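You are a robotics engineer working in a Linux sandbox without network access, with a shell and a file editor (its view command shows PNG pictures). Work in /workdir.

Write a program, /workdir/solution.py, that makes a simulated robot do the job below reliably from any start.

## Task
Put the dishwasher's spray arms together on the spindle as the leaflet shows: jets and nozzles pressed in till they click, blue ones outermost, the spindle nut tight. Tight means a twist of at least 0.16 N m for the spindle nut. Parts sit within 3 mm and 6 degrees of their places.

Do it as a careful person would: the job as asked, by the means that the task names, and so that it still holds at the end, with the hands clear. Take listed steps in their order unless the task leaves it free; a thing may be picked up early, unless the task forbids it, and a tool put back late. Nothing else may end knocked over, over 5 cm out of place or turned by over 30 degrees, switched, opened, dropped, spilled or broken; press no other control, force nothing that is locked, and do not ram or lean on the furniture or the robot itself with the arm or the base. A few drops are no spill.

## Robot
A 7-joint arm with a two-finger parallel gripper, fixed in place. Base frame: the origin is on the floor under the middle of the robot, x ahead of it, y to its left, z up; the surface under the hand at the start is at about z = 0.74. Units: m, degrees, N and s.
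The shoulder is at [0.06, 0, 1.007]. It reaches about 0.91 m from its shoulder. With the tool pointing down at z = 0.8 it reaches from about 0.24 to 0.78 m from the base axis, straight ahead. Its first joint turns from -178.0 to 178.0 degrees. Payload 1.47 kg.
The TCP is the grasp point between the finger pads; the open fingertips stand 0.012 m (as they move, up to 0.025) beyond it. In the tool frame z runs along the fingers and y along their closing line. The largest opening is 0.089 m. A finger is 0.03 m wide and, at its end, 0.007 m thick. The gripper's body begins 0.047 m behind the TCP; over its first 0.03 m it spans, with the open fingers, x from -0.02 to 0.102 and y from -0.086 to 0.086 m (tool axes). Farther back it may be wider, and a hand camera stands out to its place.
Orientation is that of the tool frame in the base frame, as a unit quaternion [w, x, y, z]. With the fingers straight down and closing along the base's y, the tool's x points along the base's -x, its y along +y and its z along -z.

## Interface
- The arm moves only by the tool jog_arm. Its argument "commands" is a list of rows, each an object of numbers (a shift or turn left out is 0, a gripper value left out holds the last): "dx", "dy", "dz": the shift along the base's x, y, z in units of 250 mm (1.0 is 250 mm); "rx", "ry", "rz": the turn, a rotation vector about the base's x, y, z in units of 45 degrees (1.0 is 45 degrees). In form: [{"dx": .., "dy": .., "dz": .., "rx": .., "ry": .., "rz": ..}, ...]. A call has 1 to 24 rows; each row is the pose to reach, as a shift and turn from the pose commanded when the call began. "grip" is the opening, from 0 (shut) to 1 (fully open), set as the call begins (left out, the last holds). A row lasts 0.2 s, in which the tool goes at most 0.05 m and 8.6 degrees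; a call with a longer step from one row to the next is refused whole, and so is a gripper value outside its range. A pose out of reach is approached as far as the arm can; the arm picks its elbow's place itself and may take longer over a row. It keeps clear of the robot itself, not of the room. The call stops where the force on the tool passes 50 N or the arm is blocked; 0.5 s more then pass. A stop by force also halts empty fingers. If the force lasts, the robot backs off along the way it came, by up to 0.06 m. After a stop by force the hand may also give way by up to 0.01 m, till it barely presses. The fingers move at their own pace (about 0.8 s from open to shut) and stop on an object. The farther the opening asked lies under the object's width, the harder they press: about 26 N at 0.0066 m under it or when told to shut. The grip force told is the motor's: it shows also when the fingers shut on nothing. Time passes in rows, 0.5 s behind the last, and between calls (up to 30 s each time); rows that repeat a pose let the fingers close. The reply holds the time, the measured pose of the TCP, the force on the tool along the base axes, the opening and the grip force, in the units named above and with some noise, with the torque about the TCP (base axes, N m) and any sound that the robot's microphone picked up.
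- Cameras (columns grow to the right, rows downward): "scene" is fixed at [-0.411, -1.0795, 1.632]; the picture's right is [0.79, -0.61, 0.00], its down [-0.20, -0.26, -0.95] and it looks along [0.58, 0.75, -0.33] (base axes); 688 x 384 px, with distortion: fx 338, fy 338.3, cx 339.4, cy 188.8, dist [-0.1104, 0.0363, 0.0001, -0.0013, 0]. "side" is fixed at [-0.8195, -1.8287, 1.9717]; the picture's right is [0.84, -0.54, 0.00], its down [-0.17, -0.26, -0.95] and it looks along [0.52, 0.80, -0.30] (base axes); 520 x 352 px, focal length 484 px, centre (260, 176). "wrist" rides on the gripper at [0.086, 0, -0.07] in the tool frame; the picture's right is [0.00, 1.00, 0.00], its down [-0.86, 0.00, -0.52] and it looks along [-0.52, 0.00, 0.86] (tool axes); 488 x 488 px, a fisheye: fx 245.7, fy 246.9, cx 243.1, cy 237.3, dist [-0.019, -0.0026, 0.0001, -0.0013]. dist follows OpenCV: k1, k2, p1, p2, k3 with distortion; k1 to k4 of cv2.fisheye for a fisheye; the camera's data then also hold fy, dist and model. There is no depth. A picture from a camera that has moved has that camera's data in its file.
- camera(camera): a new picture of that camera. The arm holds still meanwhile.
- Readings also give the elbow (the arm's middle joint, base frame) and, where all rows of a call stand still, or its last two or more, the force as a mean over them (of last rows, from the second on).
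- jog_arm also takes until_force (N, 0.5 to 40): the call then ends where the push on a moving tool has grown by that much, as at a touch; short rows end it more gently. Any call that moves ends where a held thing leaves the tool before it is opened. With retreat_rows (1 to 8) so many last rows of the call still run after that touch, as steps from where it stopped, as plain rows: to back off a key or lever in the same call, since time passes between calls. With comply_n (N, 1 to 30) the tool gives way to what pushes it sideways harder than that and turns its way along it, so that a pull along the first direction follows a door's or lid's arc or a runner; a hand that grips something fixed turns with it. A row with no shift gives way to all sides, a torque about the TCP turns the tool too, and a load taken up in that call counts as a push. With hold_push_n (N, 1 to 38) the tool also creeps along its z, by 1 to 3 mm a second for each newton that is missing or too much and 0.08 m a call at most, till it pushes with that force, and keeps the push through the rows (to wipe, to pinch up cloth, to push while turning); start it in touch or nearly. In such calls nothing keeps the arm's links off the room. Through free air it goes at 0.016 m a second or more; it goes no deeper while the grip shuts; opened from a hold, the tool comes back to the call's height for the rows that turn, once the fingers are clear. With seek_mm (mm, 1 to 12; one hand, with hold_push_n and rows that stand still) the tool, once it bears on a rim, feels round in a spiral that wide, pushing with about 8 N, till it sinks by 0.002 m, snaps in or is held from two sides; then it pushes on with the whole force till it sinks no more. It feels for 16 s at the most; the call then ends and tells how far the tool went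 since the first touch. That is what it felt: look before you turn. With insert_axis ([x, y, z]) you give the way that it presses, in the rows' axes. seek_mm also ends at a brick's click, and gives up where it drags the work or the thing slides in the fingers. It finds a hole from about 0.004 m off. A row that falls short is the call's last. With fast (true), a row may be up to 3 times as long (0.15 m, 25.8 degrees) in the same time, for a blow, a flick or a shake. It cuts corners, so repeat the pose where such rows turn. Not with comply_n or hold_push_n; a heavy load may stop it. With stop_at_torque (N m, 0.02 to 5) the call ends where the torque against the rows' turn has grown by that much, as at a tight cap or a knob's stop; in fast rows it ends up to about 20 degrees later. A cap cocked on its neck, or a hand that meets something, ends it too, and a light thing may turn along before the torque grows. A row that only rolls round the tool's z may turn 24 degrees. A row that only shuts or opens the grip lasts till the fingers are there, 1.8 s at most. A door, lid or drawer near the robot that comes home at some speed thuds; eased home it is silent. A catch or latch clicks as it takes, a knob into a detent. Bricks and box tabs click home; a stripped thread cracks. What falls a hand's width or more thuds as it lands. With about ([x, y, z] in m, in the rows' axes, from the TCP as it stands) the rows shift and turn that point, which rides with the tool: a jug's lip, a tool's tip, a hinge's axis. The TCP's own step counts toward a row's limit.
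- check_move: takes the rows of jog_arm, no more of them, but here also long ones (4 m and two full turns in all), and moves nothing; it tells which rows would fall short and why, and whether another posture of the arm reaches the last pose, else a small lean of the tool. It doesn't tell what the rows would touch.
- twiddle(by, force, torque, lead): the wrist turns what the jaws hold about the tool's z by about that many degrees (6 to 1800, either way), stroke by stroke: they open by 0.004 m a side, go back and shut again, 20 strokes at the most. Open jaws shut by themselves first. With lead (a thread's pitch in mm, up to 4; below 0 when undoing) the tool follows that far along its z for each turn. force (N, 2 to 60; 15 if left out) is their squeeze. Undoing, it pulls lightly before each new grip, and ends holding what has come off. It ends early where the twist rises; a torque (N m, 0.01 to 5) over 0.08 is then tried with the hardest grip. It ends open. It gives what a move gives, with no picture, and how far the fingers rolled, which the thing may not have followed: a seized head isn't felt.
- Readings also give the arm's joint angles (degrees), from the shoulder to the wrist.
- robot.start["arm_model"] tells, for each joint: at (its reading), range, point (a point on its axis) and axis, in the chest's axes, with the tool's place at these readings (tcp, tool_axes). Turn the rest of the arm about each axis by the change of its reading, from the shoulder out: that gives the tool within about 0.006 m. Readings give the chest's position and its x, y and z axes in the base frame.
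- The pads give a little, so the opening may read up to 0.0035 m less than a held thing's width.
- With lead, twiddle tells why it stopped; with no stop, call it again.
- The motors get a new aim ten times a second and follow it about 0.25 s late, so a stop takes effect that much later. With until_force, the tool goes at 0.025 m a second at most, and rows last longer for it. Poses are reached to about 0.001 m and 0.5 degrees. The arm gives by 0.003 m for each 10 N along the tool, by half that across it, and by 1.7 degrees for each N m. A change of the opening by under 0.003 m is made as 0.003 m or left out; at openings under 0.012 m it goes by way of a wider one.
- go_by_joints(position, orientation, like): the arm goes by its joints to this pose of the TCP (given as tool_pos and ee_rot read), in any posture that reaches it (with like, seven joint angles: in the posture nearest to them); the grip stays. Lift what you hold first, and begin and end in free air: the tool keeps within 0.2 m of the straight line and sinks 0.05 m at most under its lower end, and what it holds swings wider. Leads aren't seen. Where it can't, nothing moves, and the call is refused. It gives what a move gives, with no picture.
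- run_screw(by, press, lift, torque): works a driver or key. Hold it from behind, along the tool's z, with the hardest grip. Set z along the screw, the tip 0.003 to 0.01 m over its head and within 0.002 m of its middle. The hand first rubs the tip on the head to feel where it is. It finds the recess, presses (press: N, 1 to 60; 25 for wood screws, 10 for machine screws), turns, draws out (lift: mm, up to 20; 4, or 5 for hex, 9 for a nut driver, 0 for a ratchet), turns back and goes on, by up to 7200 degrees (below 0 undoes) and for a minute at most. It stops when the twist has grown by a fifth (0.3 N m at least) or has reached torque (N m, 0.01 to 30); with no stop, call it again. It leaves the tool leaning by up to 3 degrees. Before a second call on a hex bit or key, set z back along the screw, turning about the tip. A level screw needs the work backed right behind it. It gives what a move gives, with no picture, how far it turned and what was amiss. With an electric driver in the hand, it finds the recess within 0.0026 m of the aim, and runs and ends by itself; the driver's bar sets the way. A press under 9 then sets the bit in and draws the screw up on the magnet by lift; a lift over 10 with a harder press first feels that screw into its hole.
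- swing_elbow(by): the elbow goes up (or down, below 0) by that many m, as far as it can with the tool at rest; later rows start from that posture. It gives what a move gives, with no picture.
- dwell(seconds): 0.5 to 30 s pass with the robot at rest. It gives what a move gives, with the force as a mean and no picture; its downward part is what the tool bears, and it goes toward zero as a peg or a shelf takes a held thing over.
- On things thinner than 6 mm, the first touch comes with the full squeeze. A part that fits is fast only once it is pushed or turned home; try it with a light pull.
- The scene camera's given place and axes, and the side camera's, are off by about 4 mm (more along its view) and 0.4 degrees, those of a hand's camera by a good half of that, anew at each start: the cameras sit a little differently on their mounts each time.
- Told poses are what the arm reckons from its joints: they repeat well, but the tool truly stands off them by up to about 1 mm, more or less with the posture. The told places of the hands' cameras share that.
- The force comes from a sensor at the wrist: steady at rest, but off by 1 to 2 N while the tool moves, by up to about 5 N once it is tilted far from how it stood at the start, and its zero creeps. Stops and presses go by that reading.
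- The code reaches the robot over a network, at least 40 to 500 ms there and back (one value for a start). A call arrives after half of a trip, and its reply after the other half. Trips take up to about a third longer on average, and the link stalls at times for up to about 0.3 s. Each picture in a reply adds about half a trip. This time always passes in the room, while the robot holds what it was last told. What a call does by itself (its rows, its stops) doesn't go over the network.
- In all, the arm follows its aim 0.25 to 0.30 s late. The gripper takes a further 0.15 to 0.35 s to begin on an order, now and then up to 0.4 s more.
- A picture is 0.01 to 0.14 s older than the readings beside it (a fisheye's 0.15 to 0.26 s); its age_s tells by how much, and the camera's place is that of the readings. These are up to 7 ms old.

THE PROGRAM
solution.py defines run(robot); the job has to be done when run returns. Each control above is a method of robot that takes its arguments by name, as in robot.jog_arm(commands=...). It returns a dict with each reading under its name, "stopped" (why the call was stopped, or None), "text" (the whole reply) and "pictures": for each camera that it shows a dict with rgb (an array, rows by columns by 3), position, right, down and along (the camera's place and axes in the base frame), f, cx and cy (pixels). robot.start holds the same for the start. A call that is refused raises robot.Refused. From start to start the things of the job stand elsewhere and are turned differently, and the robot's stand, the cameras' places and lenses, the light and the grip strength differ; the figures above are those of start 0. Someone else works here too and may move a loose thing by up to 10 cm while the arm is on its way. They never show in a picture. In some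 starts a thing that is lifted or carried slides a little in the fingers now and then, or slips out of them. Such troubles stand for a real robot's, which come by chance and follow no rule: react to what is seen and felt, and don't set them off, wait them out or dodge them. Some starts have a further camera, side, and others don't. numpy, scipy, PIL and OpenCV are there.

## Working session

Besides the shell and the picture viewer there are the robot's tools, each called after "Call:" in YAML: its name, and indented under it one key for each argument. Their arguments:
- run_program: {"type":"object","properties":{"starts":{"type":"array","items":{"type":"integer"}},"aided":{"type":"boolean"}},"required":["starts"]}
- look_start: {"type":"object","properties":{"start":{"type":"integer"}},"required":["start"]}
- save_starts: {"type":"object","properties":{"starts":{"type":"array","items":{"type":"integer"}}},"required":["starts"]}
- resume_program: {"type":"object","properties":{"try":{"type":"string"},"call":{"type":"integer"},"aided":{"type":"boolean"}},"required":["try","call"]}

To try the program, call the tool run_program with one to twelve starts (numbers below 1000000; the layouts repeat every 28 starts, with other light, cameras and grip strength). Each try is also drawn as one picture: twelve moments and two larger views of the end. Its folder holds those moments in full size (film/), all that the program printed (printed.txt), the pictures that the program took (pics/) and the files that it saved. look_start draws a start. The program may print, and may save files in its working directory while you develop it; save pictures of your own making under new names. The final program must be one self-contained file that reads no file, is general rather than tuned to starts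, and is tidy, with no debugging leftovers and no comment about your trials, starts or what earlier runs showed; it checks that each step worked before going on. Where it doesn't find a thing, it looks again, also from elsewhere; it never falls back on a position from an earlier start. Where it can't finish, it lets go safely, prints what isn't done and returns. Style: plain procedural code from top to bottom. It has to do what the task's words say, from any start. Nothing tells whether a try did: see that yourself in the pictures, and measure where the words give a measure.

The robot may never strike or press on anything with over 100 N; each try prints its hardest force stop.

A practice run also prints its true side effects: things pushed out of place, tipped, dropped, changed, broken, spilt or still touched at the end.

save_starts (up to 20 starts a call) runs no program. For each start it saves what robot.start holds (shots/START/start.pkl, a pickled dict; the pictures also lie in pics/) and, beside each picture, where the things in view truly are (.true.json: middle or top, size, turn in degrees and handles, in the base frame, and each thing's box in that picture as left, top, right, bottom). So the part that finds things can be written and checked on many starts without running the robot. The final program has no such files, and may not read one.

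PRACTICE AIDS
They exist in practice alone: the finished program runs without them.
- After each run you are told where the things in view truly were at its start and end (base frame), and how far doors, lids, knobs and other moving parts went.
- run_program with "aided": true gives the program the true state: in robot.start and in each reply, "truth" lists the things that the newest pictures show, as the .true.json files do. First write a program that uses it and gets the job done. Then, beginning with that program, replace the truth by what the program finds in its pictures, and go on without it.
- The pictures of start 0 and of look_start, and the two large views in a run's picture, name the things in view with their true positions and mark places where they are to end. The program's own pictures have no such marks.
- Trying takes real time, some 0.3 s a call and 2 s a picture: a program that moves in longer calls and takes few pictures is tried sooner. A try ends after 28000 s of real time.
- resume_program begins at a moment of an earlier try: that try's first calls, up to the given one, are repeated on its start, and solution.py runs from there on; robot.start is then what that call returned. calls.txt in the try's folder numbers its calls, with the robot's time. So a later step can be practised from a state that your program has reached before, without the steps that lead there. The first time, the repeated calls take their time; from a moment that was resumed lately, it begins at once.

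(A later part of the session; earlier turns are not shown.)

```bash
cd /workdir; cat src/f_see.py
```

```text
# ---------------------------------------------------------------- pictures

CAMERA_AT = np.array([0.0857, 0, -0.0695])
CAMERA_AXES = np.array([Y, -rot(1, -31.13)[:, 0], rot(1, -31.13)[:, 2]])


def blot(mask, view, points):
    """Blanks what the hull of the points covers in a picture."""
    hull = cv2.convexHull(np.clip(project(view, points), -2000, 2000).astype(np.float32))
    cv2.fillConvexPoly(mask, np.round(hull * 8).astype(np.int32), 0, cv2.LINE_8, 3)


def make_view(picture, p, width):
    """A wrist picture with its corrected place, and masks of what the lens and the fingers leave free."""
    R = np.array([picture['right'], picture['down'], picture['along']]).T @ CAMERA_AXES
    view = {key: picture[key] for key in ('f', 'fy', 'cx', 'cy', 'dist')}
    view.update(rgb=picture['rgb'].astype(np.float32), p=p, R=R, eye=p + R @ WORLD['eye'], axes=WORLD['axes'] @ R.T)
    rows, columns = np.indices(view['rgb'].shape[:2])
    view['open'] = ((np.hypot(columns - view['cx'], rows - view['cy']) < 250) & (rows < 380)).astype(np.float32)
    view['clear'] = view['open'].copy()
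    half, tip = width / 2 / MM, tip_of(width) / MM
    for s in (1, -1):
        for low, high in (((-16, half - 1, tip - 42), (18, half + 8, tip - 1)), ((-10, half, tip - 45), (12, half + 13, tip - 14)),
                          ((-18, half - 2, -45), (20, half + 20, tip - 37)), ((-18, 5, -50), (20, half + 45, tip - 50))):
            blot(view['clear'], view, p + corners(low, high) * [MM, s * MM, MM] @ R.T)
    for solid in solids_of(WORLD['held']) if WORLD['held'] else ():
        blot(view['clear'], view, p + hull_of(solid, 0.002) @ R.T)
    return view


def finger_edges(width):
    half, tip, edges = width / 2 / MM, tip_of(width) / MM, []
    for s in (1, -1):
        edges += [stroke([-10, s * half, tip - 1.8], [12, s * half, tip - 1.8], 14),
                  stroke([-13.9, s * half, tip - 7], [-13.9, s * half, tip - 32], 14),
                  stroke([16.5, s * (half + 6.8), tip - 4], [16.5, s * (half + 6.8), tip - 16], 12),
                  stroke([16.5, s * (half + 3.2), tip - 2.9], [16.5, s * (half + 5.8), tip - 2.9], 6)]
    return in_metres(edges)


def calibrate(views, width):
    """Finds how the camera sits on its mount, from where the open fingers show in its pictures."""
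    WIRES['fingers'] = finger_edges(width)
    seen = [dict(v, eye=np.zeros(3), axes=CAMERA_AXES, clear=v['open']) for v in views]
    p, R, support = fit('fingers', -CAMERA_AT, EYE3, seen, shifts(2 * MM, X, Y, Z) + turns(0.15, X, Y, Z), (9, 7, 5, 3, 2, 1.5, 1.5))
    if support < 0.5:
        raise Trouble('the fingers do not show clearly in the wrist camera')
    WORLD['eye'], WORLD['axes'] = -p @ R, CAMERA_AXES @ R


def level_grid(low, high, step, z):
    x, y = np.meshgrid(np.arange(low[0], high[0], step), np.arange(low[1], high[1], step), indexing='ij')
    return np.stack([x, y, np.full_like(x, z)], -1)


def worth(view, points):
    """How much a picture tells about these points: more from near by and from straight above."""
    away = view['eye'] - points
    steep = away[..., 2] / norm(away)
    return np.clip(steep - 0.45, 0, 1) * steep * (0.3 / np.maximum(norm(away), 0.15)) ** 2


def edge_field(views, grid):
    """The edges that the pictures show on a level grid, each as a complex number: its strength and twice its direction."""
    field, total = 0, 0.02
    for view in views:
        pixels = project(view, grid)
        flat = sample(view['rgb'], pixels)
        slope = cv2.Sobel(flat, -1, 0, 1) + 1j * cv2.Sobel(flat, -1, 1, 0)
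        weight = worth(view, grid) * cv2.erode(sample(view['clear'], pixels), np.ones((5, 5)))
        field = field + weight * (slope ** 2).sum(2) / ((np.abs(slope) ** 2).sum(2) + 50 ** 2)
        total = total + weight
    return field / total


def search(kind, views, low, high, yaws, avoid=()):
    """The best match of a flat outline with the edges in all the pictures, among places from low to high."""
    wire, step = WIRES[kind], 2 * MM
    rim = int(norm(wire[:, :2]).max() / step) + 2
    grid = level_grid(np.array(low) - rim * step, np.array(high) + rim * step, step, TABLE + np.median(wire[:, 2]))
    field = (edge_field(views, grid) * (clearance(grid[..., None, :], 0, avoid) > 0.004)).astype(np.complex64)
    best = (-1, None, None)
    for yaw in yaws:
        R = rot(2, yaw)
        stencil = np.zeros((2 * rim + 1, 2 * rim + 1), np.complex64)
        cells = np.round(wire[:, :3] @ R.T / step).astype(int) + rim
        np.add.at(stencil, (cells[:, 0], cells[:, 1]), -(wire[:, 3:] @ R.T @ [1, 1j, 0]) ** 2 / len(wire))
        score = sum(cv2.matchTemplate(part(field).copy(), part(stencil).copy(), cv2.TM_CCORR) for part in (np.real, np.imag))
        i, j = np.unravel_index(score.argmax(), score.shape)
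        if score[i, j] > best[0]:
            best = (float(score[i, j]), np.r_[grid[i + rim, j + rim, :2], TABLE], R)
    return best


def on_rack(points):
    centre, R, half, _ = WORLD['fixed']['rack']
    return centre - half * Z + points @ R.T


def top_under(spot):
    """The height of the table, or of the rack, under a spot."""
    rack = WORLD['fixed']['rack']
    return TABLE + RACK_HOLES[0][2] * (clearance(np.r_[spot[:2], rack[0][2]][None], 0, [rack]) < 0)


def tints(view):
    """How red, blue, brass-coloured and dark each pixel is, beside the table's own colour. On the yellow rack, brass is what stands out."""
    if 'tints' not in view:
        logs = np.log(cv2.GaussianBlur(view['rgb'], (0, 0), 0.6) + 10)
        light = logs.mean(2)
        plain = (view['clear'] > 0) & (np.ptp(logs, axis=2) < 0.3)
        plain &= light >= np.percentile(light[plain], 30)
        r, g, b = np.moveaxis(logs - np.median(logs[plain], 0), -1, 0)
        span = int(0.05 * view['f'] / (view['eye'][2] - TABLE)) | 1
        lit = np.minimum(cv2.morphologyEx(light, cv2.MORPH_CLOSE, np.ones((span, span))), np.percentile(light[plain], 70))
        red, blue = np.clip((r - g - np.maximum(g - b, 0) / 2 - 0.1) / 0.15, 0, 1), np.clip((b - r - 0.33) / 0.3, 0, 1)
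        brass = np.clip((g - b - 0.1) / 0.3, 0, 1) * np.clip((r - g + 0.25) / 0.15, 0, 1) * (1 - red)
        off_rack = np.ones_like(light)
        blot(off_rack, view, on_rack(WIRES['rack'][:, :3]))
        if not off_rack.all():
            brass *= np.maximum(off_rack, np.clip((norm(logs - np.median(logs[off_rack == 0], 0)) - 0.35) / 0.25, 0, 1))
        dull = np.clip((lit - light - 0.12) / 0.2, 0, 1) * (1 - np.maximum(np.maximum(red, blue), brass))
        dull *= np.clip(np.maximum((b - r) / 0.1, (lit - light - 0.4) / 0.3), 0.3, 1)
        view['tints'] = dict(red=red, blue=blue, brass=brass, dull=dull)
    return view['tints']


TINTS = {'red': ('ring',), 'blue': ('blue jet',), 'brass': ('nozzle',), 'dull': ('grey jet', 'spacer', 'nut')}
TINT_OF = {kind: tint for tint, kinds in TINTS.items() for kind in kinds}


def ways_to_rest(kind, racked):
    """The turns in which a part can rest on a level top or in the rack's holes, each with the offset from its middle to its origin."""
    (_, bottom), *_, (_, top) = PROFILES[kind]
    if kind in PLUGS or kind == 'nut':
        ways = [EYE3, rot(0, 180)] + [lying(yaw) for yaw in range(0, 360, 15)]
    else:
        ways = [EYE3] + [lying(yaw) for yaw in range(0, 180, 15)]
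    for R in ways:
        up = (top - bottom) / 2 if abs(R[2, 2]) > 0.5 else girth(kind) / 2 / MM
        yield R, (up * Z - R[:, 2] * (top + bottom) / 2) * MM
    if racked and kind in PLUGS:
        yield EYE3, np.zeros(3)
        yield from ((lying(yaw, 30), 0.008 * Z) for yaw in range(0, 360, 15))


def girth(kind):
    return 2 * MM * (ARMS[kind]['side'] if kind in ARMS else max(r for r, _ in PROFILES[kind]))


def cover(mask, grid, view, points, mark=1):
    """Marks what the hull of the points covers of a level grid, as the picture has it."""
    ray = points - view['eye']
    ray[:, 2] = np.minimum(ray[:, 2], -0.02)
    cells = (view['eye'] + ray * (grid[0, 0, 2] - view['eye'][2]) / ray[:, 2:] - grid[0, 0])[:, 1::-1] / (grid[1, 0, 0] - grid[0, 0, 0])
    cv2.fillConvexPoly(mask, np.round(cv2.convexHull(cells.astype(np.float32)) * 8).astype(np.int32), mark, cv2.LINE_8, 3)


def silhouette(kind, p, R, view, grid):
    mask = np.zeros(grid.shape[:2], np.uint8)
    hoops = [p + circle(h * MM * Z, r * MM, 16)[:, :3] @ R.T for r, h in PROFILES[kind]]
    for pair in zip(hoops, hoops[1:]):
        cover(mask, grid, view, np.vstack(pair))
    return mask


def top_view(view, tint, grid):
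    """A tint on a level grid, and where it counts: not on the hand, nor on a big thing that has this tint too."""
    hidden, pixels = np.zeros(grid.shape[:2], np.uint8), project(view, grid)
    big = [solid for name, solid in WORLD['fixed'].items() if name not in ('table', 'rack')]
    if tint == 'brass':
        cover(hidden, grid, view, hull_of(WORLD['fixed']['rack'], 0.001))
        cover(hidden, grid, view, on_rack(WIRES['rack'][:, :3] * [0.98, 0.95, 1]), 0)
        big += [drum(on_rack(hole), EYE3, 0.0055, 0, 0) for hole in RACK_HOLES]
    big += [solid for part in WORLD['parts'] if part['kind'] in ARMS or part.get('mounted') for solid in solids_of(part)]
    for solid in big:
        cover(hidden, grid, view, hull_of(solid, 0.001))
    return sample(tints(view)[tint], pixels), sample(view['clear'], pixels) * (1 - hidden)


def identify(tint, spot, views):
    """The part of this tint, and its pose, whose silhouette best fills a patch of the pictures."""
    floor = np.r_[spot[:2], top_under(spot)]
    grid = level_grid(spot - 0.0405, spot + 0.0405, MM, floor[2] + 0.009)
    patches = [(view, *top_view(view, tint, grid)) for view in views if worth(view, spot) > 0]
    patches = [(worth(view, spot) * counts[28:53, 28:53].mean() ** 2 + 1e-6, view, ((2 * flat - 1) * counts).astype(np.float32))
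               for view, flat, counts in patches]
    patches = sorted(patches, key=lambda patch: -patch[0])[:2]
    found = []
    for kind in TINTS[tint]:
        guesses = []
        for R, offset in ways_to_rest(kind, floor[2] > TABLE):
            score = 0
            for share, view, patch in patches:
                inside = silhouette(kind, floor + offset, R, view, grid[9:-9, 9:-9])
                stencil = 2 * inside.astype(np.float32) - cv2.dilate(inside, np.ones((7, 7)))
                score = score + share * cv2.matchTemplate(patch, stencil, cv2.TM_CCORR) / max(np.abs(stencil).sum(), 1)
            i, j = np.unravel_index(score.argmax(), score.shape)
            guesses.append((score[i, j] / sum(patch[0] for patch in patches), floor + offset + np.array([i - 9, j - 9, 0]) * MM, R))
        for match, p, R in sorted(guesses, key=lambda guess: -guess[0])[:4]:
            if match > 0.25:
                p, R, support = fit(kind, p, R, [patch[1] for patch in patches], resting_freedoms(kind, R))
                found.append(dict(kind=kind, p=p, R=R, support=support, merit=float(match) + support))
    return max(found, key=lambda part: part['merit'], default=None)


def resting_freedoms(kind, R):
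    freedoms = shifts(3 * MM, X, Y) + shifts(0.3 * MM, Z)
    if kind in ARMS:
        return freedoms + turns(2, Z)
    return freedoms if abs(R[2, 2]) > 0.7 else freedoms + turns(10, Z) + turns(2, unit(np.cross(Z, R[:, 2])))


def middle_of(part):
    profile = PROFILES.get(part['kind'], [(0, 0)])
    return part['p'] + part['R'][:, 2] * (profile[0][1] + profile[-1][1]) / 2 * MM


def small_parts(views, low, high):
    """The rings, sleeves, nuts, jets and nozzles that lie about between two corners, surest first."""
    grid, found, parts = level_grid(low, high, 2 * MM, TABLE + 0.009), [], []
    for tint in TINTS:
        mosaic, total = 0, 0.02
        for view in views:
            flat, counts = top_view(view, tint, grid)
            mosaic, total = mosaic + flat * counts * worth(view, grid), total + counts * worth(view, grid)
        mosaic = cv2.GaussianBlur(mosaic / total, (0, 0), 4.5 if tint in ('red', 'dull') else 2.5)
        peaks = np.argwhere((mosaic == ndimage.maximum_filter(mosaic, 9)) & (mosaic > 0.18))
        found += [identify(tint, grid[i, j], views) for i, j in peaks]
    for part in sorted(filter(None, found), key=lambda part: -part['merit']):
        middle = middle_of(part)
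        if all(norm(middle - middle_of(other)) > 0.012 for other in parts) and clearance(middle[None], 0, WORLD['strange']) > -0.002:
            parts.append(part)
    return parts
```

```bash
cd /workdir; sed -n 1,360p src/j_job.py
```

```text
# ---------------------------------------------------------------- taking and laying down

STACK = {'ring': 35, 'wide arm': 45, 'spacer': 69, 'narrow arm': 93, 'nut': 119}
HEADINGS = {'wide arm': 90, 'narrow arm': 60}


def loose_parts(kind=None):
    return [part for part in WORLD['parts'] if not part.get('mounted') and kind in (None, part['kind'])]


def level_frame(part):
    """A frame on the part's middle that only turns about the vertical, as far as the part's shape shows that turn."""
    axis = part['R'][:, 0] if part['kind'] in ARMS else part['R'][:, 2] if is_lying(part) else X
    return np.r_[middle_of(part)[:2], 0], rot(2, heading(axis))


def follow(grasp, before, part):
    """The grasp, shifted as the part has been found to be, and turned with it unless it is askew anyway."""
    (a, A), (b, B) = level_frame(before), level_frame(part)
    turn = EYE3 if grasp['skew'] else B @ A.T
    return dict(grasp, p=b + turn @ (grasp['p'] - a), R=turn @ grasp['R'])


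def look_again(part, view):
    """Brings a part and the small ones around it up to date; one that has gone calls for a new survey."""
    if part['kind'] in ARMS:
        freedoms = resting_freedoms(part['kind'], part['R'])
        part['p'], part['R'], support = fit(part['kind'], part['p'], part['R'], [view], freedoms, (6, 4, 3, 2, 1.5))
        note('arm again', support)
        if support < 0.5:
            forget(part)
    refresh(view, middle_of(part), 0.06)
    if not any(part is other for other in WORLD['parts']):
        raise Trouble(f"the {part['kind']} is no longer where it was")


def take(part, grasp):
    """Picks a part up. If it does not lie as was thought, or catches on the way up, it is left and the answer is False."""
    note('TAKE', part['kind'], middle_of(part) / MM, 'axis', part['R'][:, 2], 'tool', grasp['R'][:, 2], 'total', grasp['total'], grasp['skew'])
    if abs(WORLD['now']['width'] - grasp['open']) > 0.002:
        grip(grasp['open'])
    travel(grasp['p'] + HOVER * Z, grasp['R'], grasp['q'])
    before, above = dict(part), look()
    look_again(part, above)
    if norm(middle_of(part) - middle_of(before)) > 0.005 or angle_between(part['R'][:, 2], before['R'][:, 2]) > 15:
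        note('changed', middle_of(part) / MM, part['R'][:, 2])
        return False
    grasp, others = follow(grasp, before, part), [s for s in solids([part]) if s is not WORLD['fixed']['table']]
    room = min(lift_gap(grasp['p'], grasp['R'], grasp['open'], others), lift_gap(grasp['p'], grasp['R'], grasp['width'], others) + 0.001)
    if room < least_room() - 0.0011:
        note('no room')
        return False
    line(grasp['p'] + 0.035 * Z, grasp['R'])
    touched = line(grasp['p'], grasp['R'], step=0.005, until_force=5)
    if pose()[0][2] > grasp['p'][2] + 0.003:
        WORLD['failed'].append((grasp['p'], grasp['R']))
        raise Trouble(f"the hand does not get down to the {part['kind']}")
    before, beside = dict(part), look()
    beside['clear'] = beside['open']
    freedoms = resting_freedoms(part['kind'], part['R']) + shifts(MM, Z)
    support = fit(part['kind'], part['p'], part['R'], [beside], freedoms)[2]
    p, R, _ = fit(part['kind'], part['p'], part['R'], [above, beside], freedoms)
    note('beside', support, (p - part['p']) / MM, angle_between(part['R'][:, 2], R[:, 2]))
    shows = support > 0.28 and norm((p - part['p'])[:2]) < 0.003
    if shows:
        part.update(p=p, R=R)
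        grasp = follow(grasp, before, part)
        if not touched and norm(grasp['p'] - WORLD['aim'][0]) > 0.7 * MM:
            line(grasp['p'], grasp['R'])
    if shows or any(norm(grasp['p'] - tried) < 0.03 for tried, _ in WORLD['failed']):
        if (0.012 if grasp['skew'] else grasp['width'] - 0.004) < grip(0) < grasp['width'] + 0.003:
            forget(part)
            low, WORLD['held'] = WORLD['aim'][0], dict(gripped(part, *pose()), width=WORLD['now']['width'], origin=middle_of(part))
            if not line(low + HOVER * Z, until_force=15):
                return True
            line(low, step=0.005)
            WORLD.update(held=None, parts=WORLD['parts'] + [part])
        grip(grasp['open'])
    WORLD['failed'].append((grasp['p'], grasp['R']))
    line(pose()[0] + HOVER * Z)
    look_again(part, look())
    return False


def held_pose():
    p, R = pose()
    return p + R @ WORLD['held']['p'], R @ WORLD['held']['R']


def let_go(play=0.008):
    WORLD['held'] = None
    grip(WORLD['now']['width'] + play)


def seat_on_spindle(kind):
    return dict(p=WORLD['spindle'] + STACK[kind] * MM * Z, R=rot(2, HEADINGS.get(kind, 0)), rise=(142 - STACK[kind]) * MM,
                sag=0, tilt=EYE3)


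def seat_in_arm(arm, hole):
    """A hole in a mounted arm that lies level. Under a push there the arm tips on its hub, so that the hole sags and tilts outward."""
    sizes, outward = ARMS[arm['kind']], arm['R'][:, 0] * np.sign(hole[0])
    raised = arm['slope'] * hole[0] + abs(arm['slope']) * sizes['hub'] * MM
    return dict(p=arm['p'] + arm['R'] @ hole, R=arm['R'], raised=raised, rise=0.025 + max(raised, 0), outward=outward,
                sag=sizes['tips'] * (abs(hole[0]) - sizes['hub'] * MM), tilt=swing(Z, Z + sizes['tips'] * outward))


def arms_to_come(kind):
    """The solids of the arms, with their jets, that go on the spindle before a part of this kind has its turn."""
    earlier = list(COUNTS)[:list(COUNTS).index(kind)]
    return [solid for arm in ARMS if arm in earlier and not mounted_part(arm)
            for solid in solids_of(dict(seat_on_spindle(arm), kind=arm, filled=holes_of(arm)))]


def way_up(held):
    """The direction in the tool's frame that has to point down for a held nut to come to rest upright, or a quarter turn nearer to that.

    None if the hand cannot lean so far.
    """
    base = -held['R'][:, 2]
    down = rot(1, np.clip(np.degrees(np.arctan2(base[0], base[2])), -53, 27))[:, 2]
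    return down if angle_between(base, down) < max(angle_between(base, held['down']) - 70, 30) else None


def ways_to_lay(held):
    """Poses of the tool that lay a held part on free table in front of the spindle, the nearest first.

    Once something has been in the way, a loose arm may have been moved; then places well away from these come first.
    """
    kind, axis, down = held['kind'], held['R'][:, 2], held['down']
    if kind in PLUGS and abs(axis @ down) > 0.5:
        down = unit(Z - axis * axis[2] - 0.1 * X)
    elif kind not in PLUGS and abs(axis[2]) > 0.5:
        down = axis * np.sign(axis[2])
    if down[2] < 0.6:
        down = 0.6 * Z + 0.8 * unit(down * [1, 1, 0])
    down = unit(np.minimum(down, [0.18 * down[2], 1, 1]))
    if kind == 'nut' and way_up(held) is not None:
        down = way_up(held)
    (x, y, _), (here, facing) = WORLD['spindle'], pose()
    spots = level_grid((0.38, y - 0.36), (x - 0.06, y + 0.37), 0.02, TABLE).reshape(-1, 3)
    others, body, ways = [s for s in solids() if s is not WORLD['fixed']['table']], part_balls(held), []
    doubtful = [solid for part in loose_parts() if part['kind'] in ARMS and WORLD['taken'] for solid in solids_of(part)]
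    doubt = (0.05 - clearance(spots[:, None], 0.08, doubtful)) / 0.015
    for yaw in range(0, 360, 30):
        R = tool(yaw) @ swing(down, Z)
        lowest = (np.vstack([hull_of_part(held), fingertips(held['width'])]) @ R.T)[:, 2].min()
        places = spots - R @ middle_of(held) * [1, 1, 0] - lowest * Z
        room = hand_gap(places, R, body, others)
        cost = (norm(places - here) / 0.2 + norm(turn_of(R @ facing.T)) / 120 + (0.05 - room) / 0.015 + doubt
                + np.maximum(np.abs(norm(spots[:, :2]) - 0.52) - 0.08, 0) / 0.04 + np.maximum(spots[:, 0] - x + 0.14, 0) / 0.04)
        ways += [(c, p, R) for c, p, gap in zip(cost, places, room) if gap > 0.012]
    return sorted(ways, key=lambda way: way[0])


def settled(kind, p, R):
    """A part as it comes to rest when it is let go just over the table."""
    part = dict(kind=kind, p=p, R=R, merit=0)
    axis, middle = R[:, 2], middle_of(part)
    turn = swing(axis, axis * [1, 1, 0] if is_lying(part) else Z * np.sign(axis[2]))
    part.update(p=middle + turn @ (p - middle), R=turn @ R)
    return dict(part, p=part['p'] + (TABLE - hull_of_part(part)[:, 2].min()) * Z)


def place_to_lay(held, seat):
    """A pose and a posture that lay the held part where the hand can get at it later on; if possible, so that it can go straight to its seat."""
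    among, fallback, tried = solids(), None, 0
    later, balls = among + arms_to_come(held['kind']), np.vstack([hand_balls(held['width'] + 0.014), part_balls(held)])
    above = [solid for solid in later if solid is not WORLD['fixed']['table']]
    for _, p, R in ways_to_lay(held)[:600]:
        laid = settled(held['kind'], p + R @ held['p'], R @ held['R'])
        if any(norm(middle_of(laid) - spot) < 0.04 for spot in [held['origin'], *WORLD['taken']]):
            continue
        if hand_gap(p + np.linspace(0, 0.1, 6)[:, None] * Z, R, balls, above).min() < 0.008:
            continue
        q, strain = strain_at(p, R, among, 0.035, joints())
        if strain < 4 and plan_direct(laid, seat, later):
            return p, R, q
        if strain < 4 and not fallback and plan(laid, later):
            fallback = p, R, q
        tried += bool(fallback)
        if tried > 80:
            break
    if not fallback:
        raise Trouble(f"there is no free place for the {held['kind']}")
    return fallback


def lay_down(seat=None):
    """Lays the held part on free table, with a view to the seat that it is to go to."""
    held = WORLD['held']
    p, R, q = place_to_lay(held, seat)
    travel(p + 0.035 * Z, R, q)
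    view = look()
    measure_held(view)
    spot, balls = p + R @ middle_of(held), np.vstack([hand_balls(held['width'] + 0.014), part_balls(held)])
    refresh(view, spot, 0.05)
    if hand_gap(p, R, balls, [s for part in loose_parts() for s in solids_of(part)]) > 0.002:
        line(p - 0.002 * Z, R, step=0.004, until_force=5)
    if pose()[0][2] > p[2] + (0.006 if len(WORLD['taken']) < 2 else 0.02):
        WORLD['taken'].append(spot)
        raise Trouble('something has been put in the way')
    WORLD.update(taken=[], parts=WORLD['parts'] + [settled(held['kind'], *held_pose())])
    let_go(0.012)
    line(pose()[0] + 0.04 * Z)


def way_to_turn(arm, headings):
    """The tool's places and turns, and its first posture, that bring a mounted arm to the first of these headings that the hand can manage."""
    sizes, axle, width = ARMS[arm['kind']], np.r_[arm['p'][:2], 0], girth(arm['kind'])
    end = (sizes['reach'] - 20) * MM
    among, fixed, ways = solids([arm]), solids([arm, *stacked_on(arm)]), []
    hand, lifts = hand_balls(width + 0.016), np.linspace(0, 0.04, 3)[:, None] * Z
    for to in headings:
        by = wrapped(2 * (to - heading(arm['R'][:, 0]))) / 2
        sweep = rot(2, np.linspace(0, by, int(abs(by) / 8) + 2))
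        for x, yaw, pitch in itertools.product((0.08, -0.08, 0.11, -0.11, end, -end), (0, 180), (0, 25, -10)):
            R = tool(heading(arm['R'][:, 0]) + yaw, pitch)
            p = arm['p'] + arm['R'] @ [x, 0, 0.008 - sizes['tips'] * (abs(x) - sizes['hub'] * MM)] - R[:, 2] * tip_of(width)
            path, facings = axle + sweep @ (p - axle), sweep @ R
            if min(hand_gap(p + lifts, R, hand, among).min(), hand_gap(path + lifts[:, None], facings, hand, fixed).min()) > 0.003:
                q, strain = strain_at(p, R, among, 0.04, joints())
                final, last = best_posture(path[-1], facings[-1], fixed, q, 1 / 10)
                if q is not None and last < STRAIN and norm(final - q) < 30 + 1.5 * abs(by):
                    ways.append((max(strain, last) + abs(pitch) / 20 - 10 * abs(x), path, facings, q))
        if ways:
            return min(ways, key=lambda way: way[0])[1:]
    return None


def turn_arm(arm, headings):
    """Takes a mounted arm by one end and turns it, and with it what lies on it. An arm that covers it is turned off it first."""
    way, upper, width = way_to_turn(arm, headings), mounted_arms()[-1], girth(arm['kind'])
    if not way and upper is not arm:
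        turn_arm(upper, heading(arm['R'][:, 0]) + np.array([-45, 45]))
        way = way_to_turn(arm, headings)
    if not way:
        raise Trouble(f"the hand cannot turn the {arm['kind']}")
    path, facings, q = way
    grip(width + 0.016)
    travel(path[0] + 0.04 * Z, facings[0], q)
    if line(path[0], step=0.005, until_force=5) or abs(grip(0) - width) > 0.003:
        raise Trouble(f"the {arm['kind']} could not be taken")
    for p, R in zip(path[1:], facings[1:]):
        line(p, R)
    for part in [arm, *stacked_on(arm)]:
        part['R'] = facings[-1] @ facings[0].T @ part['R']
    grip(width + 0.016)
    line(path[-1] + 0.04 * Z)
    doubt_arms()
    look_at_arms()


def uncover(arm):
    """Turns a mounted arm off the strip of table that it hides."""
    turn_arm(arm, heading(arm['R'][:, 0]) + np.array([45, -45]))


def any_grasp(part, among):
    """A grasp that will do to lay a part elsewhere, upright if it has a flat face: if need be askew, or with the arm near its limits."""
    if part['kind'] == 'nut' and not is_upright(part):
        grasp = plan(part, among, lambda held: np.inf if way_up(held) is None else 0)
        if grasp:
            return grasp
    for limit, skew in itertools.product((STRAIN, 1.8 * STRAIN), (False, True)[:1 + is_lying(part)]):
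        grasp = plan(part, among, lambda held: 5 * (part['kind'] not in PLUGS and abs(held['R'][2, 2]) < 0.55), skew, limit)
        if grasp:
            return grasp
    return None


def hindrances(part):
    """The loose parts close to a part; first those without which the hand could get at it."""
    gaps = [(clearance(middle_of(part)[None], 0, solids_of(other)), other) for other in loose_parts() if other is not part]
    near = [other for gap, other in sorted(gaps, key=lambda pair: pair[0]) if gap < 0.05]
    return sorted(near, key=lambda other: not any_grasp(part, solids([part, other])))


def move_aside(part, seat=None):
    """Lays a part elsewhere; if the hand cannot get at it, what is in the way is moved or turned first. False if nothing helps."""
    grasp, arms = any_grasp(part, solids([part])), mounted_arms()
    if not grasp and WORLD['fixed'].pop('leaflet margin', None):
        grasp = any_grasp(part, solids([part]))
    if not grasp and arms and any_grasp(part, solids([part, *arms])):
        bearing = heading(middle_of(part) - WORLD['spindle'])
        look_at_arms()
        for arm in arms:
            if abs(wrapped(2 * (heading(arm['R'][:, 0]) - bearing))) < 100:
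                turn_arm(arm, bearing + np.array([90, 60, -60, 45, -45]))
        grasp = any_grasp(part, solids([part]))
    for thing in [part] if grasp else hindrances(part):
        grasp = grasp or any_grasp(thing, solids([thing]))
        if grasp:
            if take(thing, grasp):
                lay_down(seat if thing is part else None)
            return True
    return False


def square_arms():
    """Turns the mounted arms to the headings that the leaflet shows."""
    for arm in mounted_arms():
        if abs(wrapped(2 * (heading(arm['R'][:, 0]) - HEADINGS[arm['kind']]))) > 2 * 3:
            turn_arm(arm, [HEADINGS[arm['kind']]])


def clear_the_way():
    """Lays aside the parts that the arms would put out of reach once they are on the spindle."""
    for _ in range(20):
        for part in loose_parts():
            if part['kind'] != 'wide arm' and not part.get('handy'):
                grasp = plan(part, solids([part]) + arms_to_come(part['kind']))
                part['handy'] = bool(grasp) and (grasp['total'] < 3 or grasp['total'] < (plan(part, solids([part])) or grasp)['total'] + 1.5)
                if not part['handy'] and move_aside(part):
                    break
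                part['handy'] = True
        else:
            return


def fetch(kind, seat):
    """Takes a part of this kind in a grasp that suits its seat; one that lies badly is first laid elsewhere."""
    for _ in range(6):
        parts = sorted(loose_parts(kind), key=lambda part: abs(norm(part['p'][:2]) - 0.52))
        if not parts:
            if WORLD['failures'] > 1 and mounted_arms():
                uncover(mounted_arms()[0])
            raise Trouble(f'no {kind} is to be seen')
        for part in parts:
            grasp = plan_direct(part, seat, solids([part]))
            if grasp:
                break
        if not grasp:
            if not any(move_aside(part, seat) for part in parts):
                WORLD['failed'] = []
                raise Trouble(f'the hand cannot get at the {kind}')
            square_arms()
        elif take(part, grasp):
            return
    raise Trouble(f'no {kind} could be taken')


# ---------------------------------------------------------------- putting parts in place

def measure_held(view):
    """Measures how the held part sits in the fingers: as before, slid by its weight or by a push, or swung between the pads."""
    held = WORLD['held']
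    kind, p, R = held['kind'], held['p'], held['R']
    seen = dict(view, eye=WORLD['eye'], axes=WORLD['axes'], clear=view['open'])
    ray, square = unit(middle_of(held) - WORLD['eye']), shifts(0.4 * MM, Y) + turns(1, X, Z)
    tries = [fit(kind, p, R, [seen], shifts(MM, np.cross(ray, Y)) + shifts(0.2 * MM, ray) + turns(1, Y) + square)]
    for way, slides in ((-Z @ view['R'], (0, 3, 6, 9)), (held['down'], (3, 6, 9)), (R[:, 2], (3, 6, 9, 12))):
        way = unit(way * [1, 0, 1])
        freedoms = shifts(2 * MM, way) + shifts(0.5 * MM, np.cross(way, Y)) + turns(3, Y) + square
        tries += [fit(kind, p + slide * MM * way, R, [seen], freedoms) for slide in slides]
    for turn in rot(1, (12, -12, 24, -24, 36, -36, 50, -50)) if kind in PLUGS else ():
        freedoms = shifts(1.5 * MM, np.cross(ray, Y)) + shifts(0.5 * MM, ray) + turns(5, Y) + square
        tries.append(fit(kind, p + 0.006 * (R - turn @ R)[:, 2], turn @ R, [seen], freedoms))
    p, R, support = max(tries, key=lambda t: t[2] - (t is not tries[0]) * (0.1 + norm(t[0] - held['p']) / 0.04))
    note('held', held['kind'], np.array([t[2] for t in tries]), (p - held['p']) / MM, turn_of(R @ held['R'].T), 'at', p / MM, R[:, 2] * 100)
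```

```bash
cd /workdir; sed -n 360,700p src/j_job.py
```

```text
    note('held', held['kind'], np.array([t[2] for t in tries]), (p - held['p']) / MM, turn_of(R @ held['R'].T), 'at', p / MM, R[:, 2] * 100)
    sure = support > (0.45 if kind in PLUGS else 0.2)
    if sure:
        held['p'], held['R'] = p, R
    note(check_held())
    return sure


def hover(held, seat):
    """Brings a held part, or a face of the fingers, over a seat. False if the hand has no room there."""
    ways = deliveries(held, seat, solids(), -0.0005, 1.5 * STRAIN)
    if ways:
        _, R, q = min(ways, key=lambda way: way[0] + norm(way[2] - joints()) / 150)
        travel(*hand_for(held, seat['p'] + seat['rise'] * Z, R), q)
        WORLD['unloaded'] = np.array(WORLD['now']['wrist_force'])
    return bool(ways)


def carry(seat):
    """Brings the held part over its seat, and returns a picture from there that shows it as it was thought to be."""
    held = WORLD['held']
    for _ in range(3):
        if not hover(held, seat):
            raise Trouble(f"the {held['kind']} cannot be brought to its place in this grasp")
        before, view = dict(held), look()
        if measure_held(view) and norm(held['p'] - before['p']) < 0.003 and angle_between(held['R'][:, 2], before['R'][:, 2]) < 4:
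            return view
    raise Trouble(f"the {held['kind']} has shifted in the fingers")


def aimed(held, p, axis=Z):
    """The tool's pose that puts a held part at p with its axis along the given one, by the least turn."""
    R = WORLD['aim'][1] @ held['R']
    return hand_for(held, p, swing(R[:, 2], axis) @ R)


def height_over(p):
    return held_pose()[0][2] - p[2]


def lower(by, force, step=0.003):
    """Goes down till something bears with this force."""
    return line(WORLD['aim'][0] - by * Z, step=step, until_force=force)


def thread_on(kind):
    """Lowers a ring, an arm or a sleeve down the spindle till it bears on its seat."""
    seat = seat_on_spindle(kind)
    fetch(kind, seat)
    carry(seat)
    line(*aimed(WORLD['held'], seat['p'] + (seat['rise'] - 0.008) * Z))
    for _ in range(7):
        lower(height_over(seat['p']) + 0.008, 7, 0.005)
        note('seated', (held_pose()[0] - seat['p']) / MM)
        if height_over(seat['p']) < 0.012:
            turn = wrapped(2 * (heading(held_pose()[1][:, 0]) - heading(seat['R'][:, 0]))) / 2
            WORLD['parts'].append(dict(kind=kind, p=seat['p'], R=rot(2, turn) @ seat['R'], mounted=True, slope=0, filled=[], standing=[]))
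            let_go(0.012)
            line(pose()[0] + 0.03 * Z)
            return
        seek(6, 4)
    raise Trouble(f'the {kind} sticks on the spindle')


def standing_proud(kind, arm, hole, views):
    """How far a jet or a nozzle stands proud of its hole; None if there is none."""
    seat, tilt = seat_in_arm(arm, hole), arm['R'] @ rot(1, -np.degrees(arm['slope']))
    base = seat['p'] + seat['raised'] * Z + hole[2] * (tilt[:, 2] - Z)
    PROFILES['head'], RIMS['head'] = PROFILES[kind][3:], RIMS[kind]
    freedoms = shifts(0.7 * MM, X, Y) + shifts(1.5 * MM, Z) + turns(2, X, Y)
    p, _, support = max((fit('head', base + h * MM * Z, tilt, close_views(views, base, 2), freedoms) for h in (0, 2.5, 5, 7.5)), key=lambda t: t[2])
    note('proud', kind, support, (p - base) / MM)
    return p[2] - base[2] if support > 0.52 else None


def push_home(kind, arm, hole):
    """Presses a jet or a nozzle that stands in its hole with the shut fingers, with their ends or their side."""
    top = PROFILES[kind][-1][1] * MM
    faces = [dict(kind=kind, p=(tip_of(0) + top) * Z, R=rot(0, 180)), dict(kind=kind, p=np.array([-0.0145 - top, 0, tip_of(0) - 0.01]), R=rot(1, 90))]
    grip(0)
    for force in (22, 29, 36):
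        seat = seat_in_arm(arm, hole)
        face = next((face for face in faces if hover(face, dict(seat, rise=seat['rise'] + 0.01))), None)
        if not face:
            raise Trouble(f'the hand has no room to press the {kind}')
        measure_arm(arm, [look()])
        seat = seat_in_arm(arm, hole)
        line(*aimed(face, seat['p'] + (seat['rise'] - 0.013) * Z + MM * seat['outward'], seat['tilt'] @ Z))
        lower(0.045, force, 0.002)
        line(pose()[0] + (seat['sag'] + 0.008) * Z, step=0.004)
        line(pose()[0] + 0.025 * Z)
        if WORLD['clicked']:
            return
    proud = standing_proud(kind, arm, hole, look_at_arms())
    if proud is None:
        arm['standing'] = []
    if proud is None or proud > 0.002:
        raise Trouble(f'the {kind} does not click')


def tip_from(arm, hole):
    """By a new picture, the way from a hole to the tip of the jet or nozzle that presses on the arm, and the camera's ray there."""
    view = look()
    if not measure_held(view):
        raise Trouble(f"the {WORLD['held']['kind']} has shifted in the fingers")
    p, R = arm_pose(arm, [view], [np.sign(hole[0]) * np.degrees(ARMS[arm['kind']]['tips'])])
    at, turn = held_pose()
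    tip = at - 0.010 * turn[:, 2]
    note('tip', (tip - p - R @ hole) @ R * [np.sign(hole[0]), np.sign(hole[0]), 1] / MM, 'axis', turn[:, 2] @ R * 57.3)
    return tip - p - R @ hole, tip - view['eye']


def enter(arm, hole, attempt):
    """Brings the held jet or nozzle into its hole; True once it has sunk in.

    A tip that meets the rim of a hole kicks a light arm aside. So a nozzle, and a jet that has missed, is set down on the
    hub's side of the hole, where its push steadies the arm, and is slid outward from there.
    """
    held, seat = WORLD['held'], seat_in_arm(arm, hole)
    axis, short = seat['tilt'] @ Z, 0.004 if attempt or held['kind'] == 'nozzle' else 0
    spot, low = seat['p'] - short * seat['outward'] + 0.010 * axis, seat['p'] - seat['sag'] * Z
    line(*aimed(held, spot + (seat['rise'] - 0.019) * Z, axis))
    lower(seat['rise'] + seat['sag'], 5 if short else 8)
    note('high', height_over(low) / MM)
    if WORLD['clicked'] or (not short and 0 < height_over(low) < 0.0055):
        return True
    miss, ray = tip_from(arm, hole)
    if miss[2] + height_over(low) < 0.004 and norm(miss[:2]) < 0.005:
        return True
    error = ray * (miss @ axis) / (ray @ axis)
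    if norm(error) > 0.006:
        return False
    held['p'], miss = held['p'] - error @ pose()[1], miss - error
    inward, aside = -miss @ seat['outward'], norm(np.cross(miss, seat['outward']))
    note('deck', inward / MM, aside / MM)
    if inward > 0.012 or aside > max(0.6 * inward, MM):
        return False
    deck, least = pose()[0][2], 0.004
    slide(0.3 * MM * seat['outward'] - miss, 3)
    borne = lower(0.012, 5, 0.002)
    if attempt and deck - pose()[0][2] < least:
        seek(8, 3)
        least = 0.0065
    note('drop', (deck - pose()[0][2]) / MM)
    return WORLD['clicked'] or (borne and deck - pose()[0][2] > least)


def set_in(kind, arm, hole):
    """Fetches a jet or a nozzle, sets it into its hole and pushes as hard as the fingers hold it.

    Without a click it may as well stand on the arm's deck, so it is set in twice more before the fingers let go.
    """
    fetch(kind, seat_in_arm(arm, hole))
    held, pushes = WORLD['held'], 0
    for attempt in range(6):
        measure_arm(arm, [carry(seat_in_arm(arm, hole))])
        seat = seat_in_arm(arm, hole)
        if enter(arm, hole, attempt):
            pushes += 1
            if not WORLD['clicked']:
                lower(0.03, 19, 0.002)
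            if WORLD['clicked'] or pushes == 3:
                break
        line(pose()[0] + (seat['rise'] - height_over(seat['p'])) * Z, step=0.006)
    else:
        raise Trouble(f'the {kind} does not find its hole')
    WORLD['held'], arm['standing'] = None, [hole]
    askew = wrapped(2 * (heading(arm['R'][:, 0]) - HEADINGS[arm['kind']])) / 2
    if abs(askew) < 3:
        arm.update(p=seat_on_spindle(arm['kind'])['p'], R=rot(2, -askew) @ arm['R'])
    line(*aimed(held, seat_in_arm(arm, hole)['p']), step=0.005)
    let_go()
    line(WORLD['aim'][0] + 0.03 * Z)


def press_in(kind, arm, hole):
    """Puts a jet or a nozzle into its hole, or goes on with one that stands there, till it has clicked."""
    missing = WORLD['failures'] and len(loose_parts(kind)) < WORLD['todo'].count(kind)
    if missing and standing_proud(kind, arm, hole, look_at_arms()) is not None:
        arm['standing'] = [hole]
    if not WORLD['clicked'] and not arm['standing']:
        set_in(kind, arm, hole)
    if not WORLD['clicked']:
        push_home(kind, arm, hole)
    arm.update(filled=arm['filled'] + [hole], standing=[])


def nut_height():
    """How high the nut stands on the spindle, by a picture taken between the open fingers; None if it does not show."""
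    view, guess = look(), pose()[0][2] - TABLE - tip_of(girth('nut')) - 0.002
    freedoms = shifts(0.5 * MM, X, Y) + shifts(2 * MM, Z) + turns(1, X, Y)
    p, _, support = max((fit('nut', WORLD['spindle'] + (guess + h * MM) * Z, EYE3, [view], freedoms) for h in (0, 3, -3, 6, -6)), key=lambda t: t[2])
    note('nut height', support, (p - WORLD['spindle']) / MM)
    return p[2] - TABLE if support > 0.35 else None


def start_nut():
    """Sets the nut on the spindle's thread."""
    seat = seat_on_spindle('nut')
    fetch('nut', seat)
    carry(seat)
    line(*aimed(WORLD['held'], seat['p'] + 0.011 * Z))
    for _ in range(3):
        lower(height_over(seat['p']) + 0.005, 4, 0.002)
        note('nut', (held_pose()[0] - seat['p']) / MM)
        if height_over(seat['p']) < 0.0035:
            WORLD['parts'].append(dict(kind='nut', p=seat['p'], R=EYE3, mounted=True, grasp=pose()))
            WORLD['held'] = None
            return
        seek(5, 3)
    raise Trouble('the nut does not go onto the spindle')


def screw_on():
    """Turns the nut down the spindle's thread till it is tight; where it binds or does not catch, it is turned back first."""
    if not mounted_part('nut'):
        start_nut()
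    else:
        p, R = mounted_part('nut')['grasp']
        grip(girth('nut') + 0.014)
        travel(p + 0.04 * Z, R)
        line(p - 0.003 * Z, step=0.004, until_force=4)
    before = np.inf
    for _ in range(8):
        tight = 'twist' in (command('twiddle', by=1260, lead=1.25, torque=0.28)['stopped'] or '')
        if WORLD['now']['width'] < girth('nut'):
            forget(mounted_part('nut'))
            raise Trouble('the nut has come off the spindle')
        height = nut_height()
        show('nut')
        if tight and (height is None or height < 0.1145):
            line(pose()[0] + 0.04 * Z)
            return
        if tight or (height is not None and height > max(before - MM, 0.116)):
            command('twiddle', by=-270, lead=-1.25)
            grip(0)
            lower(0.006, 4, 0.002)
        before = height or before
    raise Trouble('the nut does not get tight')


# ---------------------------------------------------------------- the job

def steps():
    """The leaflet's steps, each as the part's kind and, for a jet or a nozzle, its arm and hole."""
    wide, narrow = holes_of('wide arm'), holes_of('narrow arm')
    return ([('ring', None, None), ('wide arm', None, None)]
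            + [('grey jet', 'wide arm', hole) for hole in wide[:4]] + [('blue jet', 'wide arm', hole) for hole in wide[4:]]
            + [('spacer', None, None), ('narrow arm', None, None)]
            + [('nozzle', 'narrow arm', hole) for hole in narrow] + [('nut', None, None)])


def inspect(arm):
    """Looks at a filled arm from above, and tells of any jet or nozzle that does not show in its place."""
    views = look_at_arms()
    for kind, name, hole in steps():
        if name == arm['kind'] and standing_proud(kind, arm, hole, views) is None:
            print(f'a {kind} in the {name} has clicked, but does not show in its place')


def do_step(kind, arm, hole):
    if kind != 'nut' and mounted_part(kind):
        return
    if kind == 'wide arm':
        clear_the_way()
    if kind in ('spacer', 'nut') and WORLD['failures'] < 2 and not mounted_part(kind):
        inspect(mounted_arms()[-1])
        square_arms()
    if kind == 'nut':
        screw_on()
    elif arm:
        press_in(kind, mounted_part(arm), hole)
    else:
        thread_on(kind)


def free_hand():
    """After a step has gone wrong: lets go of what is fixed, takes the hand up, and lays down what it still carries."""
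    command('dwell', seconds=1)
    if WORLD['held'] and (WORLD['clicked'] or WORLD['now']['width'] < WORLD['held']['width'] - 0.004):
        WORLD['held'] = None
    if not WORLD['held'] and WORLD['now']['grip_force'] > 5 and WORLD['now']['width'] > 0.004:
        let_go()
    if pose()[0][2] < TABLE + 0.17:
        line(pose()[0] + 0.03 * Z, step=0.01)
    doubt_arms()
    if WORLD['held']:
        lay_down()


def take_stock(again):
    """Looks over the whole work place, and finds the parts that are still to be put in."""
    if 'spindle' not in WORLD:
        first_look()
    if mounted_arms():
        look_at_arms()
    survey(scan(again))
    note(overview())


def withdraw():
    """Ends with the hand empty and well above the table."""
    try:
        free_hand()
    except Trouble:
        if WORLD['held']:
            lower(pose()[0][2] - TABLE, 5, 0.005)
            let_go(0.012)
    travel(*camera_over(0.5, 0, 1.12, 15))


def run(robot):
    WORLD.update(robot=robot, now=robot.start, eye=CAMERA_AT, axes=CAMERA_AXES, parts=[], strange=[], held=None, failed=[], taken=[], clicked=False,
                 failures=0, todo=[step[0] for step in steps()], fixed={'table': block((0.65, 0, TABLE - 0.1), (0.42, 1.5, 0.1))})
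    WORLD['aim'] = pose()
    todo, known = steps(), False
    while todo and WORLD['failures'] < 8:
        try:
            if WORLD['failures']:
                free_hand()
            if not known:
                take_stock(max(WORLD['failures'] - 1, 0))
                known = True
            note('STEP', todo[0])
            do_step(*todo[0])
            todo.pop(0)
            WORLD.update(failures=0, clicked=False, todo=[step[0] for step in todo])
        except (Trouble, ValueError) as trouble:
            print(f'{todo[0][0]}: {trouble}')
            WORLD['failures'] += 1
            known = False
    if todo:
        print('not done:', ', '.join(WORLD['todo']))
    try:
        withdraw()
    except (Trouble, ValueError) as trouble:
        print(trouble)
```

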